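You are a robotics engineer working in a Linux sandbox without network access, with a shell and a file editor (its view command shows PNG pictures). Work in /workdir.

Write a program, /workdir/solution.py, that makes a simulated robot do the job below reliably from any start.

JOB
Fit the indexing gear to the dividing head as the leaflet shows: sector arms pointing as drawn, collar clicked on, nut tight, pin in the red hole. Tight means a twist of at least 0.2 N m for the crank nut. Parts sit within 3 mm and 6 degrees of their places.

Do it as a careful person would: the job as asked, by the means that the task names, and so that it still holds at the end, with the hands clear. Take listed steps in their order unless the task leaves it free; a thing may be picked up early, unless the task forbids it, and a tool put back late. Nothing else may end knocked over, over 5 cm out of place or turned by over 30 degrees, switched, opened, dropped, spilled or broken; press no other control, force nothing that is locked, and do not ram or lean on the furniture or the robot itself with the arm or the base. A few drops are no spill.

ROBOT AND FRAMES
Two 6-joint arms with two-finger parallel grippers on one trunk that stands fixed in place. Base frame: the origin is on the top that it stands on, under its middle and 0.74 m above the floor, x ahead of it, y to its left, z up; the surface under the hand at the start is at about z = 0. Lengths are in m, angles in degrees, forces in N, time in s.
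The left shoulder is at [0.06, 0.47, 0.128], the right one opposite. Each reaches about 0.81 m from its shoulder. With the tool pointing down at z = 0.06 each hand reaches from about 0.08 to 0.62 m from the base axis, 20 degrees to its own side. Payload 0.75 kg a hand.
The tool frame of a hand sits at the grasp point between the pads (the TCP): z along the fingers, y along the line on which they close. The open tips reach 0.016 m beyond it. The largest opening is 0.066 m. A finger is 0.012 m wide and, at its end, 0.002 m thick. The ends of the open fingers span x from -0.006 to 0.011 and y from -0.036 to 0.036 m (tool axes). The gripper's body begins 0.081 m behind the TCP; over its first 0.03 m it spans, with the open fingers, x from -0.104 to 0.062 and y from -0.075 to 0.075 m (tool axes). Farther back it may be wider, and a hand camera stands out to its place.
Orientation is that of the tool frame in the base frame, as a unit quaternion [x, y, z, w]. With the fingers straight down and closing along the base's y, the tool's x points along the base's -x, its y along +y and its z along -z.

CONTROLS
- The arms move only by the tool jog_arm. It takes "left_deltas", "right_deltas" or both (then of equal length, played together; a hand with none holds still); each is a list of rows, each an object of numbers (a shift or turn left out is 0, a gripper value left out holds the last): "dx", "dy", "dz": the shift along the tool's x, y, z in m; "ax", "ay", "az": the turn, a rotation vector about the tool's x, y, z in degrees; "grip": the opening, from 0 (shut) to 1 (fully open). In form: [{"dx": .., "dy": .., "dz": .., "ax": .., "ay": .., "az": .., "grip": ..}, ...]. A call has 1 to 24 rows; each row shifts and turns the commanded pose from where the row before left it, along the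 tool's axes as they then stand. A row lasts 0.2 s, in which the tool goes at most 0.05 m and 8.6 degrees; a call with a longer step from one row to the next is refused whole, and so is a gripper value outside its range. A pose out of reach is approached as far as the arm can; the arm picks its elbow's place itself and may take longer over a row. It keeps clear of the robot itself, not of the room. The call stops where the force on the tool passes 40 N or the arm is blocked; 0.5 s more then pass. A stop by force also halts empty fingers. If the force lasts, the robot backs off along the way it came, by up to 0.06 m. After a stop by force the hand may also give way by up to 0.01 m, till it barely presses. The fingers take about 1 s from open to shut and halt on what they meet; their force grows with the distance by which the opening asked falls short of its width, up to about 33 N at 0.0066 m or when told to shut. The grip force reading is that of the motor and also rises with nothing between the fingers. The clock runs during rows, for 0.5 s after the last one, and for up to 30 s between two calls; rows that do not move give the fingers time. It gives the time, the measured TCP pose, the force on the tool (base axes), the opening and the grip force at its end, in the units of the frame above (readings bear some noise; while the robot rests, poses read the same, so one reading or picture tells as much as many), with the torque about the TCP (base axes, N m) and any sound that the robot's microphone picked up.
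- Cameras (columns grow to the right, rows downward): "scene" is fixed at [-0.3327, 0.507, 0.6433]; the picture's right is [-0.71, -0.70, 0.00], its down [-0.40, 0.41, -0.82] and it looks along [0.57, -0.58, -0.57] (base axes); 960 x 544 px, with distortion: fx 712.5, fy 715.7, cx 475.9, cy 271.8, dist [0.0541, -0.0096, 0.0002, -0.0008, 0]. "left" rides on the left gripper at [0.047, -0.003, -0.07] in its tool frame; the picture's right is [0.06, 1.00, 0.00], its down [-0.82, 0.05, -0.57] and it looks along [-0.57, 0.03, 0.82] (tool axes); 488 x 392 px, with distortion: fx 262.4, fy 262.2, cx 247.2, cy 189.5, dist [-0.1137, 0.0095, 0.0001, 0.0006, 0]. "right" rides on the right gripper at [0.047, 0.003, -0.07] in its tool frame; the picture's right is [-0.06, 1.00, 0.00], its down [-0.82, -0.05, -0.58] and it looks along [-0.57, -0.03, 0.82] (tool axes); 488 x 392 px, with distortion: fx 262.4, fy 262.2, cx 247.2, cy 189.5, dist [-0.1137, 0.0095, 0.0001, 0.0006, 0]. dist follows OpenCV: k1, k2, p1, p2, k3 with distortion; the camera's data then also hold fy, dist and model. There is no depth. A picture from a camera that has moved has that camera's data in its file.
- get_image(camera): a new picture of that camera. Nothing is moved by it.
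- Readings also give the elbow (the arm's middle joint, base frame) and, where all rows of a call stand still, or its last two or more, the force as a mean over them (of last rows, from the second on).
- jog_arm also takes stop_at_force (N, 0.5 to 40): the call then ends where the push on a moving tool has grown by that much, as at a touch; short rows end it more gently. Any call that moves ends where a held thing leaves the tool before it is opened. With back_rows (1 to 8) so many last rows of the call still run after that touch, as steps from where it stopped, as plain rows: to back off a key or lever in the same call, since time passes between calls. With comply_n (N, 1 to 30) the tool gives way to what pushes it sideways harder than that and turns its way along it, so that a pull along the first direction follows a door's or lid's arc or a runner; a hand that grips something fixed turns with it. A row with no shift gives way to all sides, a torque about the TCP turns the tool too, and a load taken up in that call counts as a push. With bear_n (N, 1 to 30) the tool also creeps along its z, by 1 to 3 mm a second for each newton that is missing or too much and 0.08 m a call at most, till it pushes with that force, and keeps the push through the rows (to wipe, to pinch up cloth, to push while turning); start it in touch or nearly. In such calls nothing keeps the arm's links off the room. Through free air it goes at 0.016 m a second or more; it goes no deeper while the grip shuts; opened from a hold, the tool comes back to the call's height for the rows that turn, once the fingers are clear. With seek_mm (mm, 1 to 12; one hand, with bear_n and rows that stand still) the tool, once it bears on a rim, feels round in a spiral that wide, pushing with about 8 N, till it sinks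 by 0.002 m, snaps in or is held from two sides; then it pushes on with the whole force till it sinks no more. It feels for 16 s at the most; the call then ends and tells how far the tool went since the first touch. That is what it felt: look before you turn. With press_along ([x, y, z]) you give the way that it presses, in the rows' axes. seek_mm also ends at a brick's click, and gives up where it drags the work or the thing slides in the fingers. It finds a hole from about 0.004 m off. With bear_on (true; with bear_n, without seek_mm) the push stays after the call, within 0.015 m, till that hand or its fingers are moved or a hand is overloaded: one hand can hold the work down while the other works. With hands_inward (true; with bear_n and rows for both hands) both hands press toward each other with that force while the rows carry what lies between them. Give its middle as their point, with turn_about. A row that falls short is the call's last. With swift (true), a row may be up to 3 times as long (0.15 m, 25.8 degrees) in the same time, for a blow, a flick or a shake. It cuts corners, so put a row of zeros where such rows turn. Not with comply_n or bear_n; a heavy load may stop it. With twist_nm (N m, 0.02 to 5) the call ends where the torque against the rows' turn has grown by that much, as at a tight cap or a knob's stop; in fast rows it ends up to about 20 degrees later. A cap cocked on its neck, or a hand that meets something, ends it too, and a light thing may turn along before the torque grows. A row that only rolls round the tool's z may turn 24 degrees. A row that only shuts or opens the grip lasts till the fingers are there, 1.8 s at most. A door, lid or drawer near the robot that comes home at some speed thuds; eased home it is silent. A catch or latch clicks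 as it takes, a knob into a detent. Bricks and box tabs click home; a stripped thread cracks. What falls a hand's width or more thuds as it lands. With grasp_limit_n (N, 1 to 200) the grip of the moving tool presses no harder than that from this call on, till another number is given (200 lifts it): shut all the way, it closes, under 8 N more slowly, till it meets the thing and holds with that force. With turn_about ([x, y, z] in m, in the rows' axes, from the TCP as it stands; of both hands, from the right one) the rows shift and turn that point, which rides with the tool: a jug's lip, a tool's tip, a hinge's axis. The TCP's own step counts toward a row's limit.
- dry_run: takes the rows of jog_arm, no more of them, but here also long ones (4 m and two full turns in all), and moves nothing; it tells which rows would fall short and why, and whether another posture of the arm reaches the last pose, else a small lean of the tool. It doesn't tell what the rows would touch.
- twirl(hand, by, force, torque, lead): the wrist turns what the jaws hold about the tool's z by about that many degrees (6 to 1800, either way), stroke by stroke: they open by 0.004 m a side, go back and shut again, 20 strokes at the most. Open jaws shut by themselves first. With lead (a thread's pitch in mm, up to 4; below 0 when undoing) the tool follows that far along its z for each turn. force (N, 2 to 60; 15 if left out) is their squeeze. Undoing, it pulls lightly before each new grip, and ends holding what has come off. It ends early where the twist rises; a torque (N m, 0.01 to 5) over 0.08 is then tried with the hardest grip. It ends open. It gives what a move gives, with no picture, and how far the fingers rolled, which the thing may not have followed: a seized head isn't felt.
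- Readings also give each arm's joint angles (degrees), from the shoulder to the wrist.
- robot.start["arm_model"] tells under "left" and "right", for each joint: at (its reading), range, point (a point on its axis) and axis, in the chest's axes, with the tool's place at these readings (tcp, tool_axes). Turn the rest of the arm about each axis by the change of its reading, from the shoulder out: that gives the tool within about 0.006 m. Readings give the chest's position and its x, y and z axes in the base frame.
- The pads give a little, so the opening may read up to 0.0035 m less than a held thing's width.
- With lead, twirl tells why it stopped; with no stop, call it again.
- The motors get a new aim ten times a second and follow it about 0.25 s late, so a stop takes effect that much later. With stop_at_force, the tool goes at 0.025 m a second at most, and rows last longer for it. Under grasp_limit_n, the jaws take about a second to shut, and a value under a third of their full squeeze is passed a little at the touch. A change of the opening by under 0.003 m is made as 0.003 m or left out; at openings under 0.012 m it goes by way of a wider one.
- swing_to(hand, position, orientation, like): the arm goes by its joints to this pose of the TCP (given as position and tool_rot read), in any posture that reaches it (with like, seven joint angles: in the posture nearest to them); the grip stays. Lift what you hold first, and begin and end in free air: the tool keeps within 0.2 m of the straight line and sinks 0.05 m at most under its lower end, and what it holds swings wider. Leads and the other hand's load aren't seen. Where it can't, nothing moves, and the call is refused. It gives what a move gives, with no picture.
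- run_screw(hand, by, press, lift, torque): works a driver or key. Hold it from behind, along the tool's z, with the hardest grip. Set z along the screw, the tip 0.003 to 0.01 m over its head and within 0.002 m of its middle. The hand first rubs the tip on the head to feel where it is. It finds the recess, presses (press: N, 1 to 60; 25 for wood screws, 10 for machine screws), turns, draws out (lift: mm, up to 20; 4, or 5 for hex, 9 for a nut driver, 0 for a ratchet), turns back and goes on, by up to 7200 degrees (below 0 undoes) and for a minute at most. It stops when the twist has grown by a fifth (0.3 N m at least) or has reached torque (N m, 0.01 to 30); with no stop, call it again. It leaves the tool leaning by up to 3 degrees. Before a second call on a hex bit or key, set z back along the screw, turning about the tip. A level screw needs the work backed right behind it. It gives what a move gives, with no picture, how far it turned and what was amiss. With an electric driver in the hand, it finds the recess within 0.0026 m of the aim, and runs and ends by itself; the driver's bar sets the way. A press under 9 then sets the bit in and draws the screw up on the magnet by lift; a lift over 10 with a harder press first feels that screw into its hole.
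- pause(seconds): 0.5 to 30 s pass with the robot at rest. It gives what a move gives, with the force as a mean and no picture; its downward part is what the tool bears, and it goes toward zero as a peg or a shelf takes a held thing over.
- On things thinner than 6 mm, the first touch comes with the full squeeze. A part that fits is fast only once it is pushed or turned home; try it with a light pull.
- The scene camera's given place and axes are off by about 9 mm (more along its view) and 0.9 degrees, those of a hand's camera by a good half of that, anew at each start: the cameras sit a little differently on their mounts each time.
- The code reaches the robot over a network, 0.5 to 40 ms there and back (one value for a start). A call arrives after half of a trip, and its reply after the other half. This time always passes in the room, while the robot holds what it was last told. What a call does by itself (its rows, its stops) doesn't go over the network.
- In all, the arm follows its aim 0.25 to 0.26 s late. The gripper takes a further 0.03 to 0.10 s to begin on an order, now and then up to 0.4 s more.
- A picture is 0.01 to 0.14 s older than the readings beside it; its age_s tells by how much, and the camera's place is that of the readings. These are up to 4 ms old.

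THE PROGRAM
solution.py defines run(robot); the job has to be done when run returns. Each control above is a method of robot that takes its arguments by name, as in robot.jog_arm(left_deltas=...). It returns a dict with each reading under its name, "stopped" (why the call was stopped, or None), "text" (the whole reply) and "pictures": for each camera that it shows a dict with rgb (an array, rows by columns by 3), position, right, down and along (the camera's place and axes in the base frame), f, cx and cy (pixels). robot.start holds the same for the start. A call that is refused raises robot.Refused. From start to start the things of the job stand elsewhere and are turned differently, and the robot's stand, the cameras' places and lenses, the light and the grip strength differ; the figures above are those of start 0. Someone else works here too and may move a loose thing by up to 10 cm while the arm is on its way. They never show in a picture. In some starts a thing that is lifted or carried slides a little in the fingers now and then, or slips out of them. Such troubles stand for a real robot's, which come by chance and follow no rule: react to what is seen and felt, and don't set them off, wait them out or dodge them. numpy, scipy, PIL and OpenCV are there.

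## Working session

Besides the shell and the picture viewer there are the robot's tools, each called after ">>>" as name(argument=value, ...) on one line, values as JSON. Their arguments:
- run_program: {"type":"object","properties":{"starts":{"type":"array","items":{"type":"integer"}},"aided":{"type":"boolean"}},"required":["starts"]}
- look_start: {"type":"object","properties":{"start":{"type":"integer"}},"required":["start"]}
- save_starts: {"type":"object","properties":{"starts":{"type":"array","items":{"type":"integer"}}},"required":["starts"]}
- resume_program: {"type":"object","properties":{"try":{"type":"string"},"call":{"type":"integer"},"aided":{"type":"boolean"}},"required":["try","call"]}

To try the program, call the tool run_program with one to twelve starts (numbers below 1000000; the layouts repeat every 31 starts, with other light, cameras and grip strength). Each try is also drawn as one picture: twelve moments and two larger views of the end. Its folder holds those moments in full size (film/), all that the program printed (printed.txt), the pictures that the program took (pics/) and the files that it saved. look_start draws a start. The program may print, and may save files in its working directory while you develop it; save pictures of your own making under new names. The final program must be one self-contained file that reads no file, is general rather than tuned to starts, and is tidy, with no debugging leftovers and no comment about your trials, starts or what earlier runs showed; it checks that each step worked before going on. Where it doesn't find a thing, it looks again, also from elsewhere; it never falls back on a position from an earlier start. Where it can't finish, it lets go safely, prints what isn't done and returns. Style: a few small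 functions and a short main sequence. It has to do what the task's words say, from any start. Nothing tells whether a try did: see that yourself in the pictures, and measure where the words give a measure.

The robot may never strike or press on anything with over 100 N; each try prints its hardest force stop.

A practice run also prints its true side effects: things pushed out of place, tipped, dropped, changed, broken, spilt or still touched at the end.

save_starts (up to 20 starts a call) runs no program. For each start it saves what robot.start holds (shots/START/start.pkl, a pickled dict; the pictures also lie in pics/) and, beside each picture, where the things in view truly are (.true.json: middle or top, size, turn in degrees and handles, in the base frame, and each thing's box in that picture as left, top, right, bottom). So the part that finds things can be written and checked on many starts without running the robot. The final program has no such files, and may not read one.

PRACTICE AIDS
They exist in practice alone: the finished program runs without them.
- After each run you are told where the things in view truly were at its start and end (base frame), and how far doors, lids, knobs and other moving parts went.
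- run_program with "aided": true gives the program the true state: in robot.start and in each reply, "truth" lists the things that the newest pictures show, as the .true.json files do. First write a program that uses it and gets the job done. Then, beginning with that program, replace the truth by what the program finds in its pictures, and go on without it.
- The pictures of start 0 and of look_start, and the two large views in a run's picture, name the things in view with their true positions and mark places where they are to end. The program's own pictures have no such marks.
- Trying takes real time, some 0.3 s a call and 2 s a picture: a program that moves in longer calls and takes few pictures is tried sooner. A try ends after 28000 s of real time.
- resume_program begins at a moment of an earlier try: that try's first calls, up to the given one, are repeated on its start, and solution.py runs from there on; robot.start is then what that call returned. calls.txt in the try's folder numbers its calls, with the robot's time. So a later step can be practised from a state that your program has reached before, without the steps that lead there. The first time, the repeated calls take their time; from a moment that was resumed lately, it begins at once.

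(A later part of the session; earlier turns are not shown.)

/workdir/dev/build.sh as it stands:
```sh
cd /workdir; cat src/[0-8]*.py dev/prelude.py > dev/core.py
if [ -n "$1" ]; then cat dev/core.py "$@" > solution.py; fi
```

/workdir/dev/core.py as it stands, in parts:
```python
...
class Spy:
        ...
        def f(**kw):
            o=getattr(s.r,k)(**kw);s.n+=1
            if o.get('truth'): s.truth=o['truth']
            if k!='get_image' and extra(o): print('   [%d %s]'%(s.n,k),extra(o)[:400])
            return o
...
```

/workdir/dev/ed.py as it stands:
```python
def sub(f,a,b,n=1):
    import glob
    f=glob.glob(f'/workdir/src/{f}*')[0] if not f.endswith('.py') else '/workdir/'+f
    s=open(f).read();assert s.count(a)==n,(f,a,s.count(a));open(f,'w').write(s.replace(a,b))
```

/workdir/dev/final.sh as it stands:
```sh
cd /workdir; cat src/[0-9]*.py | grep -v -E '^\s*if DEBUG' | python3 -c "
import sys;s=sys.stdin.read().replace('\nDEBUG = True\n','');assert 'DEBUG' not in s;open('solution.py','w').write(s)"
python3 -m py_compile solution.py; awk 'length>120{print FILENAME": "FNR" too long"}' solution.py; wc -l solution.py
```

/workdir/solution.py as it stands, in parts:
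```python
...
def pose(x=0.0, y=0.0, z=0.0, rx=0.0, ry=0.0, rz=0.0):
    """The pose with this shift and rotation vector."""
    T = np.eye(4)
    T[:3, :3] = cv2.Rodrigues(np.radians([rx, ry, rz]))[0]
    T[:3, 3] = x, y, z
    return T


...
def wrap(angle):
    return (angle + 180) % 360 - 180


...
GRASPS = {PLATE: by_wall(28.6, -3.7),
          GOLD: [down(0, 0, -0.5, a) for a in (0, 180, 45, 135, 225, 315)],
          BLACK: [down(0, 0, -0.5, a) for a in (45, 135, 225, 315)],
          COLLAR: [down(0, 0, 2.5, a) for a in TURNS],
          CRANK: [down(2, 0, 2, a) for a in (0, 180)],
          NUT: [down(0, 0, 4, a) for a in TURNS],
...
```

```bash
cd /workdir && cat > /tmp/e.py <<'E'
from ed import sub
sub('70','''    proper = [pose(z=max(-0.3 - (place @ grasp)[2, 3], 0)) @ grasp for grasp in GRASPS[part]]
''','''    ground = np.clip(place[2, 3] - part.rests[-1][2, 3], 0, 4) - 0.3
    proper = [pose(z=max(ground - (place @ grasp)[2, 3], 0)) @ grasp for grasp in GRASPS[part]]
''')
E
./py /tmp/e.py; sh dev/build.sh; sh dev/final.sh; sed -n 1,150p solution.py; grep -n -i -E "debug|start ?[0-9]|trial|truth|pickle|open\(" solution.py
```

```text
1495 solution.py
"""Fits the indexing gear to the dividing head.

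The arms first calibrate themselves on the bench's texture. Each part is then found by its outline, taken,
measured in the fingers and threaded onto the spindle, and its seat is checked in a picture.
Lengths are in mm and angles in degrees; poses are 4 x 4 matrices.
"""
from collections import Counter
from itertools import combinations, product

import cv2
import numpy as np
from scipy.optimize import least_squares
from scipy.spatial.transform import Rotation


class Trouble(Exception):
    """A step did not work."""


# ---------------------------------------------------------------- poses

def pose(x=0.0, y=0.0, z=0.0, rx=0.0, ry=0.0, rz=0.0):
    """The pose with this shift and rotation vector."""
    T = np.eye(4)
    T[:3, :3] = cv2.Rodrigues(np.radians([rx, ry, rz]))[0]
    T[:3, 3] = x, y, z
    return T


def down(x=0.0, y=0.0, z=0.0, turn=0.0, tilt=0.0):
    """The pose of fingers that point down, their camera facing the way of turn and the hand leaning that way."""
    return pose(x, y, z, rz=turn) @ pose(ry=180 + tilt)


def inverse(T):
    return np.linalg.inv(T)


def carry(T, points):
    return np.asarray(points) @ T[:3, :3].T + T[:3, 3]


def nudged(T, x=0.0, y=0.0, z=0.0, rx=0.0, ry=0.0, rz=0.0):
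    """T shifted, and turned about its own origin, along the outer frame's axes."""
    N = pose(0, 0, 0, rx, ry, rz) @ T
    N[:3, 3] = T[:3, 3] + (x, y, z)
    return N


def gap(A, B):
    """The nudge that takes A to B."""
    return np.r_[B[:3, 3] - A[:3, 3], Rotation.from_matrix(B[:3, :3] @ A[:3, :3].T).as_rotvec(degrees=True)]


def heading(T):
    return np.degrees(np.arctan2(T[1, 0], T[0, 0]))


def lean(T):
    return np.degrees(np.arccos(np.clip(T[2, 2], -1, 1)))


def wrap(angle):
    return (angle + 180) % 360 - 180


def length(v):
    return np.linalg.norm(v, axis=-1)


# ---------------------------------------------------------------- shapes

class Prism:
    """An upright solid, or a hole, whose outline is the hull of some circles (x, y, radius)."""

    def __init__(self, circles, foot, top, hole=False, rim_only=False):
        self.foot, self.top, self.hole, self.rim_only = foot, top, hole, rim_only
        self.circles = circles = np.array([(0, 0, circles)] if np.isscalar(circles) else circles, float)
        turn = np.radians(np.arange(0.5, 361))
        out = np.c_[np.cos(turn), np.sin(turn)]
        support = out @ circles[:, :2].T + circles[:, 2]
        outermost = circles[support.argmax(1)]
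        hull = outermost[:, :2] + outermost[:, 2:] * out
        along = np.r_[0, np.cumsum(length(np.diff(hull, axis=0)))]
        stops = np.linspace(0, along[-1], int(np.clip(along[-1] / 1.5, 8, 150)), endpoint=False)
        self.points = np.c_[np.interp(stops, along, hull[:, 0]), np.interp(stops, along, hull[:, 1])]
        self.normals = out[np.searchsorted(along, stops)] * (-1 if hole else 1)
        self.faces, self.support = out[:-1:15], support.max(1)[:-1:15]

    def moved(self, T):
        circles = np.c_[carry(T, self.circles * (1, 1, 0))[:, :2], self.circles[:, 2]]
        return Prism(circles, self.foot + T[2, 3], self.top + T[2, 3], self.hole, self.rim_only)

    def outside(self, points):
        """Roughly how far points lie outside; below zero inside."""
        sideways = (points[..., :2] @ self.faces.T - self.support).max(-1)
        return np.maximum(sideways, np.maximum(self.foot - points[..., 2], points[..., 2] - self.top))

    def edges(self, eye):
        """Points on the contour as seen from eye, and the contour's direction at each."""
        facing = (((eye[:2] - self.points) * self.normals).sum(1) > 0) & (not self.rim_only)
        ways = np.c_[-self.normals[:, 1], self.normals[:, 0], np.zeros(len(facing))]
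        rows = []
        for z, shown in ((self.top, facing != (eye[2] > self.top)), (self.foot, facing != (eye[2] < self.foot))):
            rows.append(np.c_[self.points, np.full(len(facing), z), ways][shown])
        for x, y in self.points[(facing != np.roll(facing, 1)) & (not self.hole)]:
            rows += [[(x, y, z, 0, 0, 1)] for z in np.arange(self.foot + 1.5, self.top - 1.4, 1.2)]
        return np.vstack(rows)


def hidden(shape, points, eye, margin=-0.3):
    """Which points, given in the shape's frame, the shape hides from eye."""
    way = (eye - points) / length(eye - points)[:, None]
    steps = points[:, None] + way[:, None] * np.r_[1:12, 12:90:2.5][:, None]
    blocked = np.zeros(steps.shape[:2], bool)
    for prism in shape:
        if not prism.hole:
            blocked |= prism.outside(steps) < margin
        elif not prism.rim_only:
            blocked &= prism.outside(steps) > -margin
    return blocked.any(1)


def contour(shape, eye):
    rows = np.vstack([prism.edges(eye) for prism in shape])
    return rows[~hidden(shape, rows[:, :3], eye)]


def box(x0, x1, y0, y1, r):
    return [(x, y, r) for x in (x0 + r, x1 - r) for y in (y0 + r, y1 - r)]


def hole_circle(count, radius, size):
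    turn = np.arange(count) * 2 * np.pi / count
    return [Prism([(radius * np.cos(a), radius * np.sin(a), size)], 0, 4.8, True, True) for a in turn]


class Part:
    """A shape, the poses in which it may rest, the height of its face, and points on it of a known hue."""

    def __init__(self, name, shape, rests, face, hue, spots, is_round=False):
        self.name, self.shape, self.rests, self.face = name, shape, rests, face
        self.hue, self.spots, self.is_round = hue, np.array(spots, float), is_round


def ring_spots(radius, z):
    return [carry(pose(rz=a), (radius, 0, z)) for a in range(0, 360, 30)]


# All frames have z along the spindle; x points to the red hole, or along the arm or the crank.
```

```bash
cd /workdir && cat > /tmp/u.py <<'E'
import ast,re
s=open('solution.py').read();t=ast.parse(s)
names=set()
for n in ast.walk(t):
    if isinstance(n,(ast.FunctionDef,ast.ClassDef)): names.add(n.name)
    if isinstance(n,ast.Name) and isinstance(n.ctx,ast.Store): names.add(n.id)
    if isinstance(n,ast.Attribute) and isinstance(n.ctx,ast.Store): names.add(n.attr)
print([n for n in names if len(re.findall(r'\b'+n+r'\b',s))<2])
print(sorted([(n.end_lineno-n.lineno+1,n.name) for n in ast.walk(t) if isinstance(n,ast.FunctionDef)])[-6:])
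E
./py /tmp/u.py; ./py -m pyflakes solution.py 2>&1 | head; grep -n "wrap(" src/*.py dev/prelude.py | head
```

```text
['run', 'wrap']
[(20, 'work_home'), (21, 'settle_nut'), (22, 'calibrate'), (23, 'hand_over'), (24, 'fit'), (27, 'choose_grasp')]
python3.13: No module named pyflakes
src/10_base.py:65:def wrap(angle):
```

```bash
cd /workdir && cat > /tmp/e.py <<'E'
from ed import sub
sub('10','''def wrap(angle):
    return (angle + 180) % 360 - 180


''','')
E
./py /tmp/e.py; sh dev/build.sh; sh dev/final.sh; cp -r src src_061; cp solution.py good_061.py; ./py -c "
import runpy;m=runpy.run_path('solution.py');print('ok',m['run'])"; tail -45 solution.py
```

```text
1491 solution.py
ok <function run at 0x7f9eab99e0c0>
                STEPS[part][0](bench, bench.busy)
        except Trouble as trouble:
            print(trouble)
            troubles[str(trouble)] += 1
            if troubles[str(trouble)] > 4:
                break
    raise Trouble(f"the {part.name} could not be put on")


def check_again(bench, parts):
    """Sets parts right again if other work has turned them."""
    for part in parts:
        shape = bench.fitted.pop(part)
        if not work_home(bench, part):
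            print(f"Not done: the {part.name} does not seem to point as it should.")
            bench.fitted[part] = shape


# ---------------------------------------------------------------- the job

# Work on a part may turn these others, which are therefore looked at once more after it.
DISTURBS = {BLACK: [GOLD, BLACK], COLLAR: [GOLD, BLACK], NUT: [GOLD, BLACK, CRANK], PIN: [GOLD, BLACK]}


def withdraw(bench, arm):
    """Frees a hand and takes it away from the work."""
    try:
        put_away(bench, arm)
        bench.park(arm)
    except Exception as trouble:
        print(trouble)


def run(robot):
    bench = Bench(robot)
    try:
        bench.get_bearings()
        for part in PARTS:
            fit_part(bench, part)
            check_again(bench, DISTURBS.get(part, []))
        print("The indexing gear is fitted.")
    except Exception as trouble:
        print(f"Not done, as {trouble}. Not fitted:", ", ".join(p.name for p in PARTS if p not in bench.fitted))
    for arm in bench.arms:
        withdraw(bench, arm)
```

>>> run_program(starts=[403,404,405,406,407,408,409,410,411,412])

```text
start 403: the program ran to its end; ended at 1203 s after 656 calls; force stops 0; side effects: none; picture: runs/061_start403/film.png
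truly, at the start (base frame, m): index plate middle [0.275, 0.201, 0.027], turned -17.0 degrees; gold sector arm middle [0.323, -0.137, 0.022], turned -106.0 degrees; black sector arm middle [0.301, -0.214, 0.022], turned -106.0 degrees; index crank middle [0.345, 0.005, 0.004], turned 87.0 degrees; index pin middle [0.107, -0.005, 0.008], turned -148.0 degrees; spring collar middle [0.175, 0.25, 0.004], turned 20.0 degrees; crank nut middle [0.08, 0.123, 0.007], turned -113.0 degrees; disc rest middle [0.275, 0.201, 0.012], turned -52.0 degrees; arm rest middle [0.313, -0.172, 0.008], turned -106.0 degrees; leaflet middle [0.522, 0.043, 0.133], turned -88.0 degrees; pin block middle [0.11, -0.3, 0.015], turned -90.0 degrees
truly, at the end (base frame, m): index plate middle [0.19, 0.01, 0.059], turned -90.0 degrees; gold sector arm middle [0.181, 0.0, 0.067], turned -135.0 degrees; black sector arm middle [0.18, 0.019, 0.071], turned 136.0 degrees; index crank middle [0.19, -0.008, 0.082], turned -90.0 degrees; index pin middle [0.19, -0.03, 0.083], turned -122.0 degrees; spring collar middle [0.19, 0.01, 0.074], turned -7.0 degrees; crank nut middle [0.19, 0.01, 0.093], turned -119.0 degrees; pin block middle [0.11, -0.3, 0.015], turned -90.0 degrees; disc rest middle [0.275, 0.201, 0.012], turned -52.0 degrees; arm rest middle [0.313, -0.173, 0.008], turned -106.0 degrees; leaflet middle [0.522, 0.043, 0.133], turned -88.0 degrees
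The indexing gear is fitted.

start 404: the program ran to its end; ended at 1268 s after 690 calls; force stops 0; side effects: none; picture: runs/061_start404/film.png
truly, at the start (base frame, m): index plate middle [0.209, 0.21, 0.027], turned -93.0 degrees; gold sector arm middle [0.283, -0.129, 0.022], turned -91.0 degrees; black sector arm middle [0.282, -0.209, 0.022], turned -91.0 degrees; index crank middle [0.203, -0.369, 0.004], turned -28.0 degrees; index pin middle [0.304, -0.029, 0.008], turned -44.0 degrees; spring collar middle [0.23, 0.32, 0.004], turned -86.0 degrees; crank nut middle [0.275, 0.04, 0.007], turned -145.0 degrees; leaflet middle [0.467, 0.041, 0.133], turned -88.0 degrees; arm rest middle [0.282, -0.166, 0.008], turned -91.0 degrees; disc rest middle [0.209, 0.21, 0.012], turned -128.0 degrees; pin block middle [0.11, -0.3, 0.015], turned -90.0 degrees
truly, at the end (base frame, m): index plate middle [0.19, 0.01, 0.059], turned -90.0 degrees; gold sector arm middle [0.181, 0.0, 0.067], turned -134.0 degrees; black sector arm middle [0.18, 0.019, 0.071], turned 136.0 degrees; index crank middle [0.19, -0.008, 0.082], turned -91.0 degrees; index pin middle [0.19, -0.03, 0.083], turned -106.0 degrees; spring collar middle [0.19, 0.01, 0.074], turned -127.0 degrees; crank nut middle [0.19, 0.01, 0.093], turned 103.0 degrees; pin block middle [0.11, -0.3, 0.015], turned -90.0 degrees; disc rest middle [0.209, 0.21, 0.012], turned -128.0 degrees; arm rest middle [0.284, -0.163, 0.008], turned -90.0 degrees; leaflet middle [0.467, 0.041, 0.133], turned -88.0 degrees
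The indexing gear is fitted.

start 405: the program ran to its end; ended at 1227 s after 672 calls; force stops 0; side effects: none; picture: runs/061_start405/film.png
truly, at the start (base frame, m): index plate middle [0.232, 0.265, 0.027], turned -37.0 degrees; gold sector arm middle [0.234, -0.213, 0.022], turned -100.0 degrees; black sector arm middle [0.221, -0.291, 0.022], turned -100.0 degrees; index crank middle [0.312, -0.211, 0.004], turned 44.0 degrees; index pin middle [0.175, -0.124, 0.008], turned -12.0 degrees; spring collar middle [0.262, 0.158, 0.004], turned 105.0 degrees; crank nut middle [0.176, 0.118, 0.007], turned 48.0 degrees; leaflet middle [0.477, -0.011, 0.133], turned -96.0 degrees; arm rest middle [0.228, -0.248, 0.008], turned -100.0 degrees; disc rest middle [0.232, 0.265, 0.012], turned -72.0 degrees; pin block middle [0.11, -0.3, 0.015], turned -90.0 degrees
truly, at the end (base frame, m): index plate middle [0.19, 0.01, 0.059], turned -90.0 degrees; gold sector arm middle [0.18, 0.001, 0.067], turned -135.0 degrees; black sector arm middle [0.18, 0.019, 0.071], turned 136.0 degrees; index crank middle [0.19, -0.008, 0.082], turned -90.0 degrees; index pin middle [0.19, -0.03, 0.083], turned -105.0 degrees; spring collar middle [0.19, 0.01, 0.074], turned 73.0 degrees; crank nut middle [0.19, 0.01, 0.093], turned 89.0 degrees; disc rest middle [0.232, 0.265, 0.012], turned -72.0 degrees; arm rest middle [0.228, -0.251, 0.008], turned -99.0 degrees; pin block middle [0.11, -0.3, 0.015], turned -90.0 degrees
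The indexing gear is fitted.

start 406: the program ran to its end; ended at 1170 s after 621 calls; force stops 0; side effects: none; picture: runs/061_start406/film.png
truly, at the start (base frame, m): index plate middle [0.236, 0.185, 0.027], turned -71.0 degrees; gold sector arm middle [0.268, -0.123, 0.022], turned -57.0 degrees; black sector arm middle [0.311, -0.191, 0.022], turned -57.0 degrees; index crank middle [0.292, -0.002, 0.004], turned -163.0 degrees; index pin middle [0.274, -0.35, 0.008], turned -40.0 degrees; spring collar middle [0.228, 0.351, 0.004], turned -49.0 degrees; crank nut middle [0.159, 0.298, 0.007], turned -55.0 degrees; leaflet middle [0.469, -0.098, 0.133], turned -93.0 degrees; arm rest middle [0.287, -0.154, 0.008], turned -57.0 degrees; disc rest middle [0.236, 0.185, 0.012], turned -106.0 degrees; pin block middle [0.11, -0.3, 0.015], turned -90.0 degrees
truly, at the end (base frame, m): index plate middle [0.19, 0.01, 0.059], turned -90.0 degrees; gold sector arm middle [0.18, 0.001, 0.067], turned -135.0 degrees; black sector arm middle [0.18, 0.02, 0.071], turned 135.0 degrees; index crank middle [0.19, -0.008, 0.082], turned -90.0 degrees; index pin middle [0.19, -0.03, 0.083], turned -105.0 degrees; spring collar middle [0.19, 0.01, 0.074], turned -108.0 degrees; crank nut middle [0.19, 0.01, 0.093], turned -108.0 degrees; disc rest middle [0.236, 0.185, 0.012], turned -106.0 degrees; arm rest middle [0.287, -0.154, 0.008], turned -57.0 degrees; leaflet middle [0.469, -0.098, 0.133], turned -93.0 degrees
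The indexing gear is fitted.

start 407: the program ran to its end; ended at 1209 s after 642 calls; force stops 0; side effects: none; picture: runs/061_start407/film.png
truly, at the start (base frame, m): index plate middle [0.314, 0.237, 0.027], turned -79.0 degrees; gold sector arm middle [0.291, -0.232, 0.022], turned -70.0 degrees; black sector arm middle [0.319, -0.307, 0.022], turned -70.0 degrees; index crank middle [0.078, -0.108, 0.004], turned -99.0 degrees; index pin middle [0.214, -0.167, 0.008], turned 141.0 degrees; spring collar middle [0.359, 0.08, 0.004], turned 15.0 degrees; crank nut middle [0.048, 0.165, 0.007], turned -54.0 degrees; leaflet middle [0.505, 0.073, 0.133], turned -88.0 degrees; arm rest middle [0.304, -0.266, 0.008], turned -70.0 degrees; disc rest middle [0.314, 0.237, 0.012], turned -114.0 degrees; pin block middle [0.11, -0.3, 0.015], turned -90.0 degrees
truly, at the end (base frame, m): index plate middle [0.19, 0.01, 0.059], turned -91.0 degrees; gold sector arm middle [0.18, 0.001, 0.067], turned -135.0 degrees; black sector arm middle [0.181, 0.02, 0.071], turned 134.0 degrees; index crank middle [0.19, -0.008, 0.082], turned -90.0 degrees; index pin middle [0.19, -0.03, 0.083], turned 74.0 degrees; spring collar middle [0.19, 0.01, 0.074], turned -29.0 degrees; crank nut middle [0.19, 0.01, 0.093], turned -68.0 degrees; arm rest middle [0.304, -0.266, 0.008], turned -70.0 degrees; disc rest middle [0.314, 0.237, 0.012], turned -114.0 degrees; pin block middle [0.11, -0.3, 0.015], turned -90.0 degrees; leaflet middle [0.505, 0.073, 0.133], turned -88.0 degrees
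the index pin is not where it was
The indexing gear is fitted.

start 408: the program ran to its end; ended at 1219 s after 644 calls; force stops 0; side effects: none; picture: runs/061_start408/film.png
truly, at the start (base frame, m): index plate middle [0.292, 0.233, 0.027], turned -68.0 degrees; gold sector arm middle [0.308, -0.167, 0.022], turned -123.0 degrees; black sector arm middle [0.264, -0.234, 0.022], turned -123.0 degrees; index crank middle [0.199, 0.139, 0.004], turned -108.0 degrees; index pin middle [0.001, -0.29, 0.008], turned 164.0 degrees; spring collar middle [0.052, 0.191, 0.004], turned -13.0 degrees; crank nut middle [0.136, 0.308, 0.007], turned 136.0 degrees; disc rest middle [0.292, 0.233, 0.012], turned -103.0 degrees; leaflet middle [0.471, -0.006, 0.133], turned -90.0 degrees; arm rest middle [0.288, -0.198, 0.008], turned -123.0 degrees; pin block middle [0.11, -0.3, 0.015], turned -90.0 degrees
truly, at the end (base frame, m): index plate middle [0.19, 0.01, 0.059], turned -90.0 degrees; gold sector arm middle [0.181, 0.0, 0.067], turned -135.0 degrees; black sector arm middle [0.18, 0.019, 0.071], turned 136.0 degrees; index crank middle [0.19, -0.008, 0.082], turned -91.0 degrees; index pin middle [0.19, -0.03, 0.083], turned -106.0 degrees; spring collar middle [0.19, 0.01, 0.074], turned -5.0 degrees; crank nut middle [0.19, 0.01, 0.093], turned 64.0 degrees; disc rest middle [0.292, 0.232, 0.012], turned -103.0 degrees; pin block middle [0.11, -0.3, 0.015], turned -90.0 degrees; arm rest middle [0.291, -0.197, 0.008], turned -123.0 degrees
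The indexing gear is fitted.

start 409: the program ran to its end; ended at 1245 s after 693 calls; force stops 0; side effects: none; picture: runs/061_start409/film.png
truly, at the start (base frame, m): index plate middle [0.275, 0.133, 0.027], turned -76.0 degrees; gold sector arm middle [0.197, -0.203, 0.022], turned -81.0 degrees; black sector arm middle [0.209, -0.282, 0.022], turned -81.0 degrees; index crank middle [0.091, -0.081, 0.004], turned 105.0 degrees; index pin middle [0.061, -0.167, 0.008], turned -38.0 degrees; spring collar middle [0.165, 0.215, 0.004], turned -91.0 degrees; crank nut middle [0.132, 0.272, 0.007], turned 67.0 degrees; disc rest middle [0.275, 0.133, 0.012], turned -111.0 degrees; leaflet middle [0.515, -0.021, 0.133], turned -92.0 degrees; arm rest middle [0.203, -0.239, 0.008], turned -81.0 degrees; pin block middle [0.11, -0.3, 0.015], turned -90.0 degrees
truly, at the end (base frame, m): index plate middle [0.19, 0.01, 0.059], turned -91.0 degrees; gold sector arm middle [0.18, 0.0, 0.067], turned -135.0 degrees; black sector arm middle [0.181, 0.02, 0.071], turned 134.0 degrees; index crank middle [0.189, -0.008, 0.082], turned -92.0 degrees; index pin middle [0.189, -0.03, 0.083], turned -105.0 degrees; spring collar middle [0.19, 0.01, 0.074], turned -121.0 degrees; crank nut middle [0.19, 0.01, 0.093], turned 51.0 degrees; arm rest middle [0.203, -0.238, 0.008], turned -82.0 degrees; pin block middle [0.11, -0.3, 0.015], turned -90.0 degrees; disc rest middle [0.275, 0.133, 0.012], turned -111.0 degrees
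the index crank slipped out of the fingers
The indexing gear is fitted.

start 410: the program ran to its end; ended at 1312 s after 718 calls; force stops 0; side effects: none; picture: runs/061_start410/film.png
truly, at the start (base frame, m): index plate middle [0.212, 0.227, 0.027], turned -87.0 degrees; gold sector arm middle [0.18, -0.12, 0.022], turned -76.0 degrees; black sector arm middle [0.2, -0.197, 0.022], turned -76.0 degrees; index crank middle [0.265, 0.093, 0.004], turned 123.0 degrees; index pin middle [0.044, -0.238, 0.008], turned -167.0 degrees; spring collar middle [0.301, 0.258, 0.004], turned 173.0 degrees; crank nut middle [0.037, 0.226, 0.007], turned 108.0 degrees; leaflet middle [0.472, 0.022, 0.133], turned -81.0 degrees; arm rest middle [0.189, -0.155, 0.008], turned -76.0 degrees; disc rest middle [0.212, 0.227, 0.012], turned -122.0 degrees; pin block middle [0.11, -0.3, 0.015], turned -90.0 degrees
truly, at the end (base frame, m): index plate middle [0.19, 0.01, 0.059], turned -90.0 degrees; gold sector arm middle [0.181, 0.0, 0.067], turned -135.0 degrees; black sector arm middle [0.18, 0.019, 0.071], turned 135.0 degrees; index crank middle [0.19, -0.008, 0.082], turned -90.0 degrees; index pin middle [0.19, -0.03, 0.083], turned 137.0 degrees; spring collar middle [0.19, 0.01, 0.074], turned 112.0 degrees; crank nut middle [0.19, 0.01, 0.093], turned 112.0 degrees; disc rest middle [0.212, 0.227, 0.012], turned -122.0 degrees; pin block middle [0.11, -0.3, 0.015], turned -90.0 degrees; arm rest middle [0.189, -0.155, 0.008], turned -76.0 degrees; leaflet middle [0.472, 0.022, 0.133], turned -81.0 degrees
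the spring collar is not where it was
The indexing gear is fitted.

start 411: the program ran to its end; ended at 1157 s after 632 calls; force stops 0; side effects: none; picture: runs/061_start411/film.png
truly, at the start (base frame, m): index plate middle [0.235, 0.274, 0.027], turned -75.0 degrees; gold sector arm middle [0.256, -0.215, 0.022], turned -123.0 degrees; black sector arm middle [0.213, -0.283, 0.022], turned -123.0 degrees; index crank middle [0.225, 0.144, 0.004], turned -42.0 degrees; index pin middle [0.028, -0.201, 0.008], turned -125.0 degrees; spring collar middle [0.292, -0.031, 0.004], turned -92.0 degrees; crank nut middle [0.036, 0.21, 0.007], turned 127.0 degrees; leaflet middle [0.499, 0.084, 0.133], turned -94.0 degrees; arm rest middle [0.237, -0.246, 0.008], turned -123.0 degrees; disc rest middle [0.235, 0.274, 0.012], turned -110.0 degrees; pin block middle [0.11, -0.3, 0.015], turned -90.0 degrees
truly, at the end (base frame, m): index plate middle [0.19, 0.01, 0.059], turned -89.0 degrees; gold sector arm middle [0.18, 0.0, 0.067], turned -135.0 degrees; black sector arm middle [0.18, 0.019, 0.071], turned 135.0 degrees; index crank middle [0.19, -0.008, 0.082], turned -89.0 degrees; index pin middle [0.191, -0.03, 0.083], turned -106.0 degrees; spring collar middle [0.19, 0.01, 0.074], turned -120.0 degrees; crank nut middle [0.19, 0.01, 0.093], turned 145.0 degrees; disc rest middle [0.235, 0.274, 0.012], turned -110.0 degrees; arm rest middle [0.237, -0.245, 0.008], turned -123.0 degrees; pin block middle [0.11, -0.3, 0.015], turned -90.0 degrees; leaflet middle [0.499, 0.084, 0.133], turned -94.0 degrees
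The indexing gear is fitted.

start 412: the program ran to its end; ended at 1269 s after 683 calls; force stops 0; side effects: none; picture: runs/061_start412/film.png
truly, at the start (base frame, m): index plate middle [0.212, 0.176, 0.027], turned -24.0 degrees; gold sector arm middle [0.322, -0.207, 0.022], turned -115.0 degrees; black sector arm middle [0.288, -0.28, 0.022], turned -115.0 degrees; index crank middle [0.118, -0.178, 0.004], turned 20.0 degrees; index pin middle [0.083, -0.106, 0.008], turned 101.0 degrees; spring collar middle [0.118, 0.187, 0.004], turned 87.0 degrees; crank nut middle [0.057, 0.09, 0.007], turned 48.0 degrees; leaflet middle [0.406, 0.098, 0.133], turned -90.0 degrees; arm rest middle [0.306, -0.24, 0.008], turned -115.0 degrees; disc rest middle [0.212, 0.176, 0.012], turned -59.0 degrees; pin block middle [0.11, -0.3, 0.015], turned -90.0 degrees
truly, at the end (base frame, m): index plate middle [0.19, 0.01, 0.059], turned -90.0 degrees; gold sector arm middle [0.18, 0.001, 0.067], turned -135.0 degrees; black sector arm middle [0.181, 0.02, 0.071], turned 135.0 degrees; index crank middle [0.19, -0.008, 0.082], turned -91.0 degrees; index pin middle [0.189, -0.03, 0.083], turned -135.0 degrees; spring collar middle [0.19, 0.01, 0.074], turned 72.0 degrees; crank nut middle [0.19, 0.01, 0.093], turned -69.0 degrees; arm rest middle [0.311, -0.241, 0.008], turned -115.0 degrees; pin block middle [0.11, -0.3, 0.015], turned -90.0 degrees; disc rest middle [0.212, 0.176, 0.012], turned -59.0 degrees; leaflet middle [0.406, 0.098, 0.133], turned -90.0 degrees
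The indexing gear is fitted.
```

View /workdir/runs/061_start409/film.png

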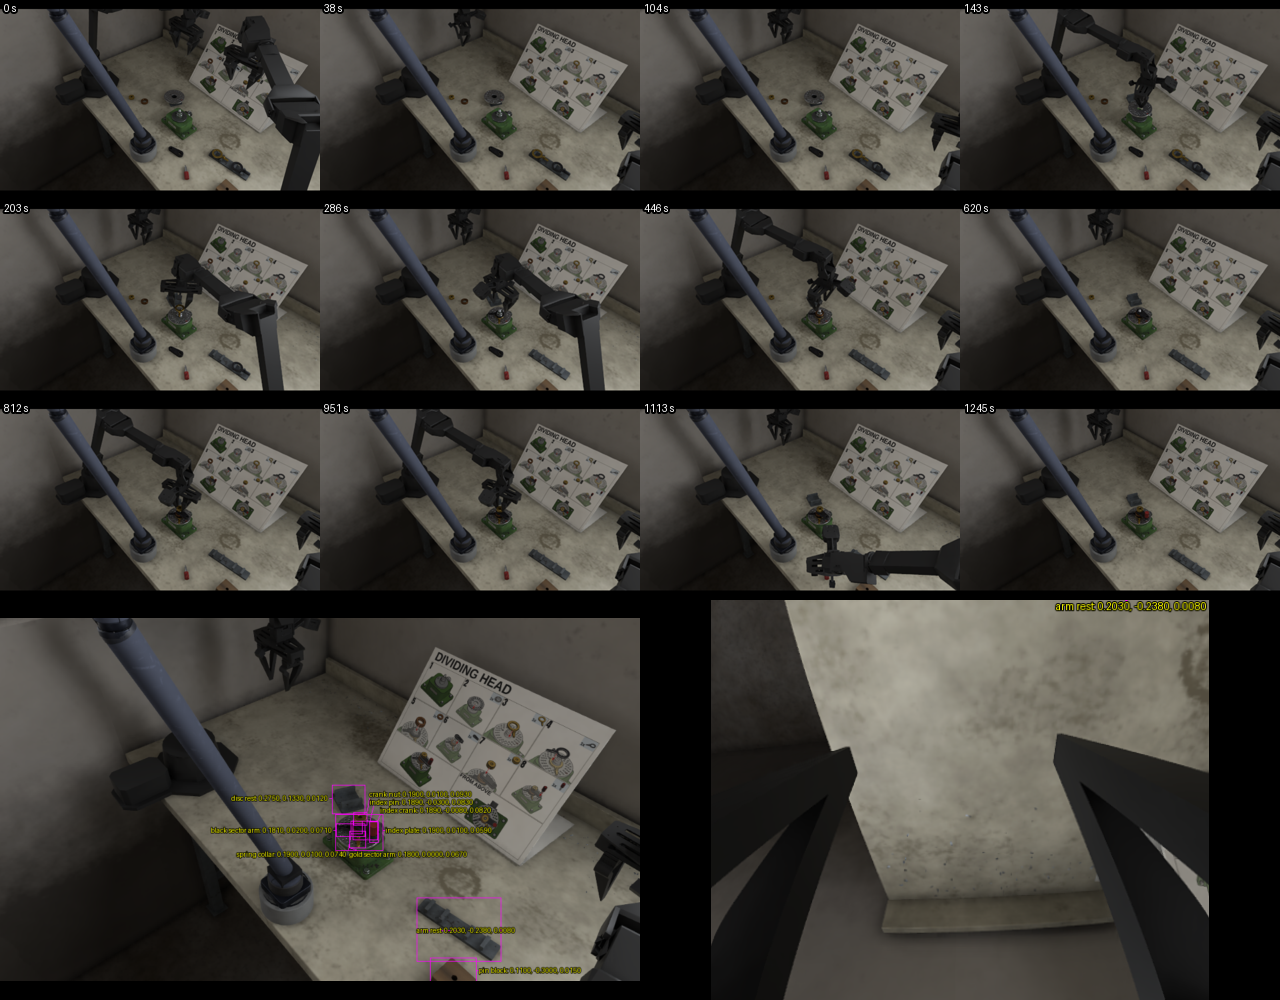

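```bash
cd /workdir; ls runs/061_start409 runs/061_start409/film; ls runs/061_start409/pics | tail -4; df -h /workdir | tail -1
```

```text
runs/061_start409:
calls.txt
film
film.png
pics
printed.txt
solution.py

runs/061_start409/film:
00_0s.png
01_38s.png
02_104s.png
03_143s.png
04_203s.png
05_286s.png
06_446s.png
07_620s.png
08_812s.png
09_951s.png
10_1113s.png
11_1245s.png
742_right.json
742_right.png
747_right.json
747_right.png
/dev/vda        252G   21G   61G  25% /
```

```bash
cd /workdir && cat > dev/ends.py <<'E'
import sys,glob,cv2,numpy as np
ims=[]
for r in sorted(glob.glob(f'runs/{sys.argv[1]}_*')):
    im=cv2.imread(sorted(glob.glob(r+'/pics/*.png'),key=lambda f:int(f.split('/')[-1].split('_')[0]))[-1])[40:340,94:394]
    im=np.ascontiguousarray(np.uint8(255*np.clip(im/np.percentile(im,99.5),0,1)**0.7));cv2.putText(im,r[-3:],(3,16),0,0.55,(0,255,255),1);ims.append(im)
ims+=[ims[0]*0]*(-len(ims)%5)
cv2.imwrite('dev/a.png',np.vstack([np.hstack(ims[i:i+5]) for i in range(0,len(ims),5)]))
E
./py dev/ends.py 061
```

```text
(no output)
```

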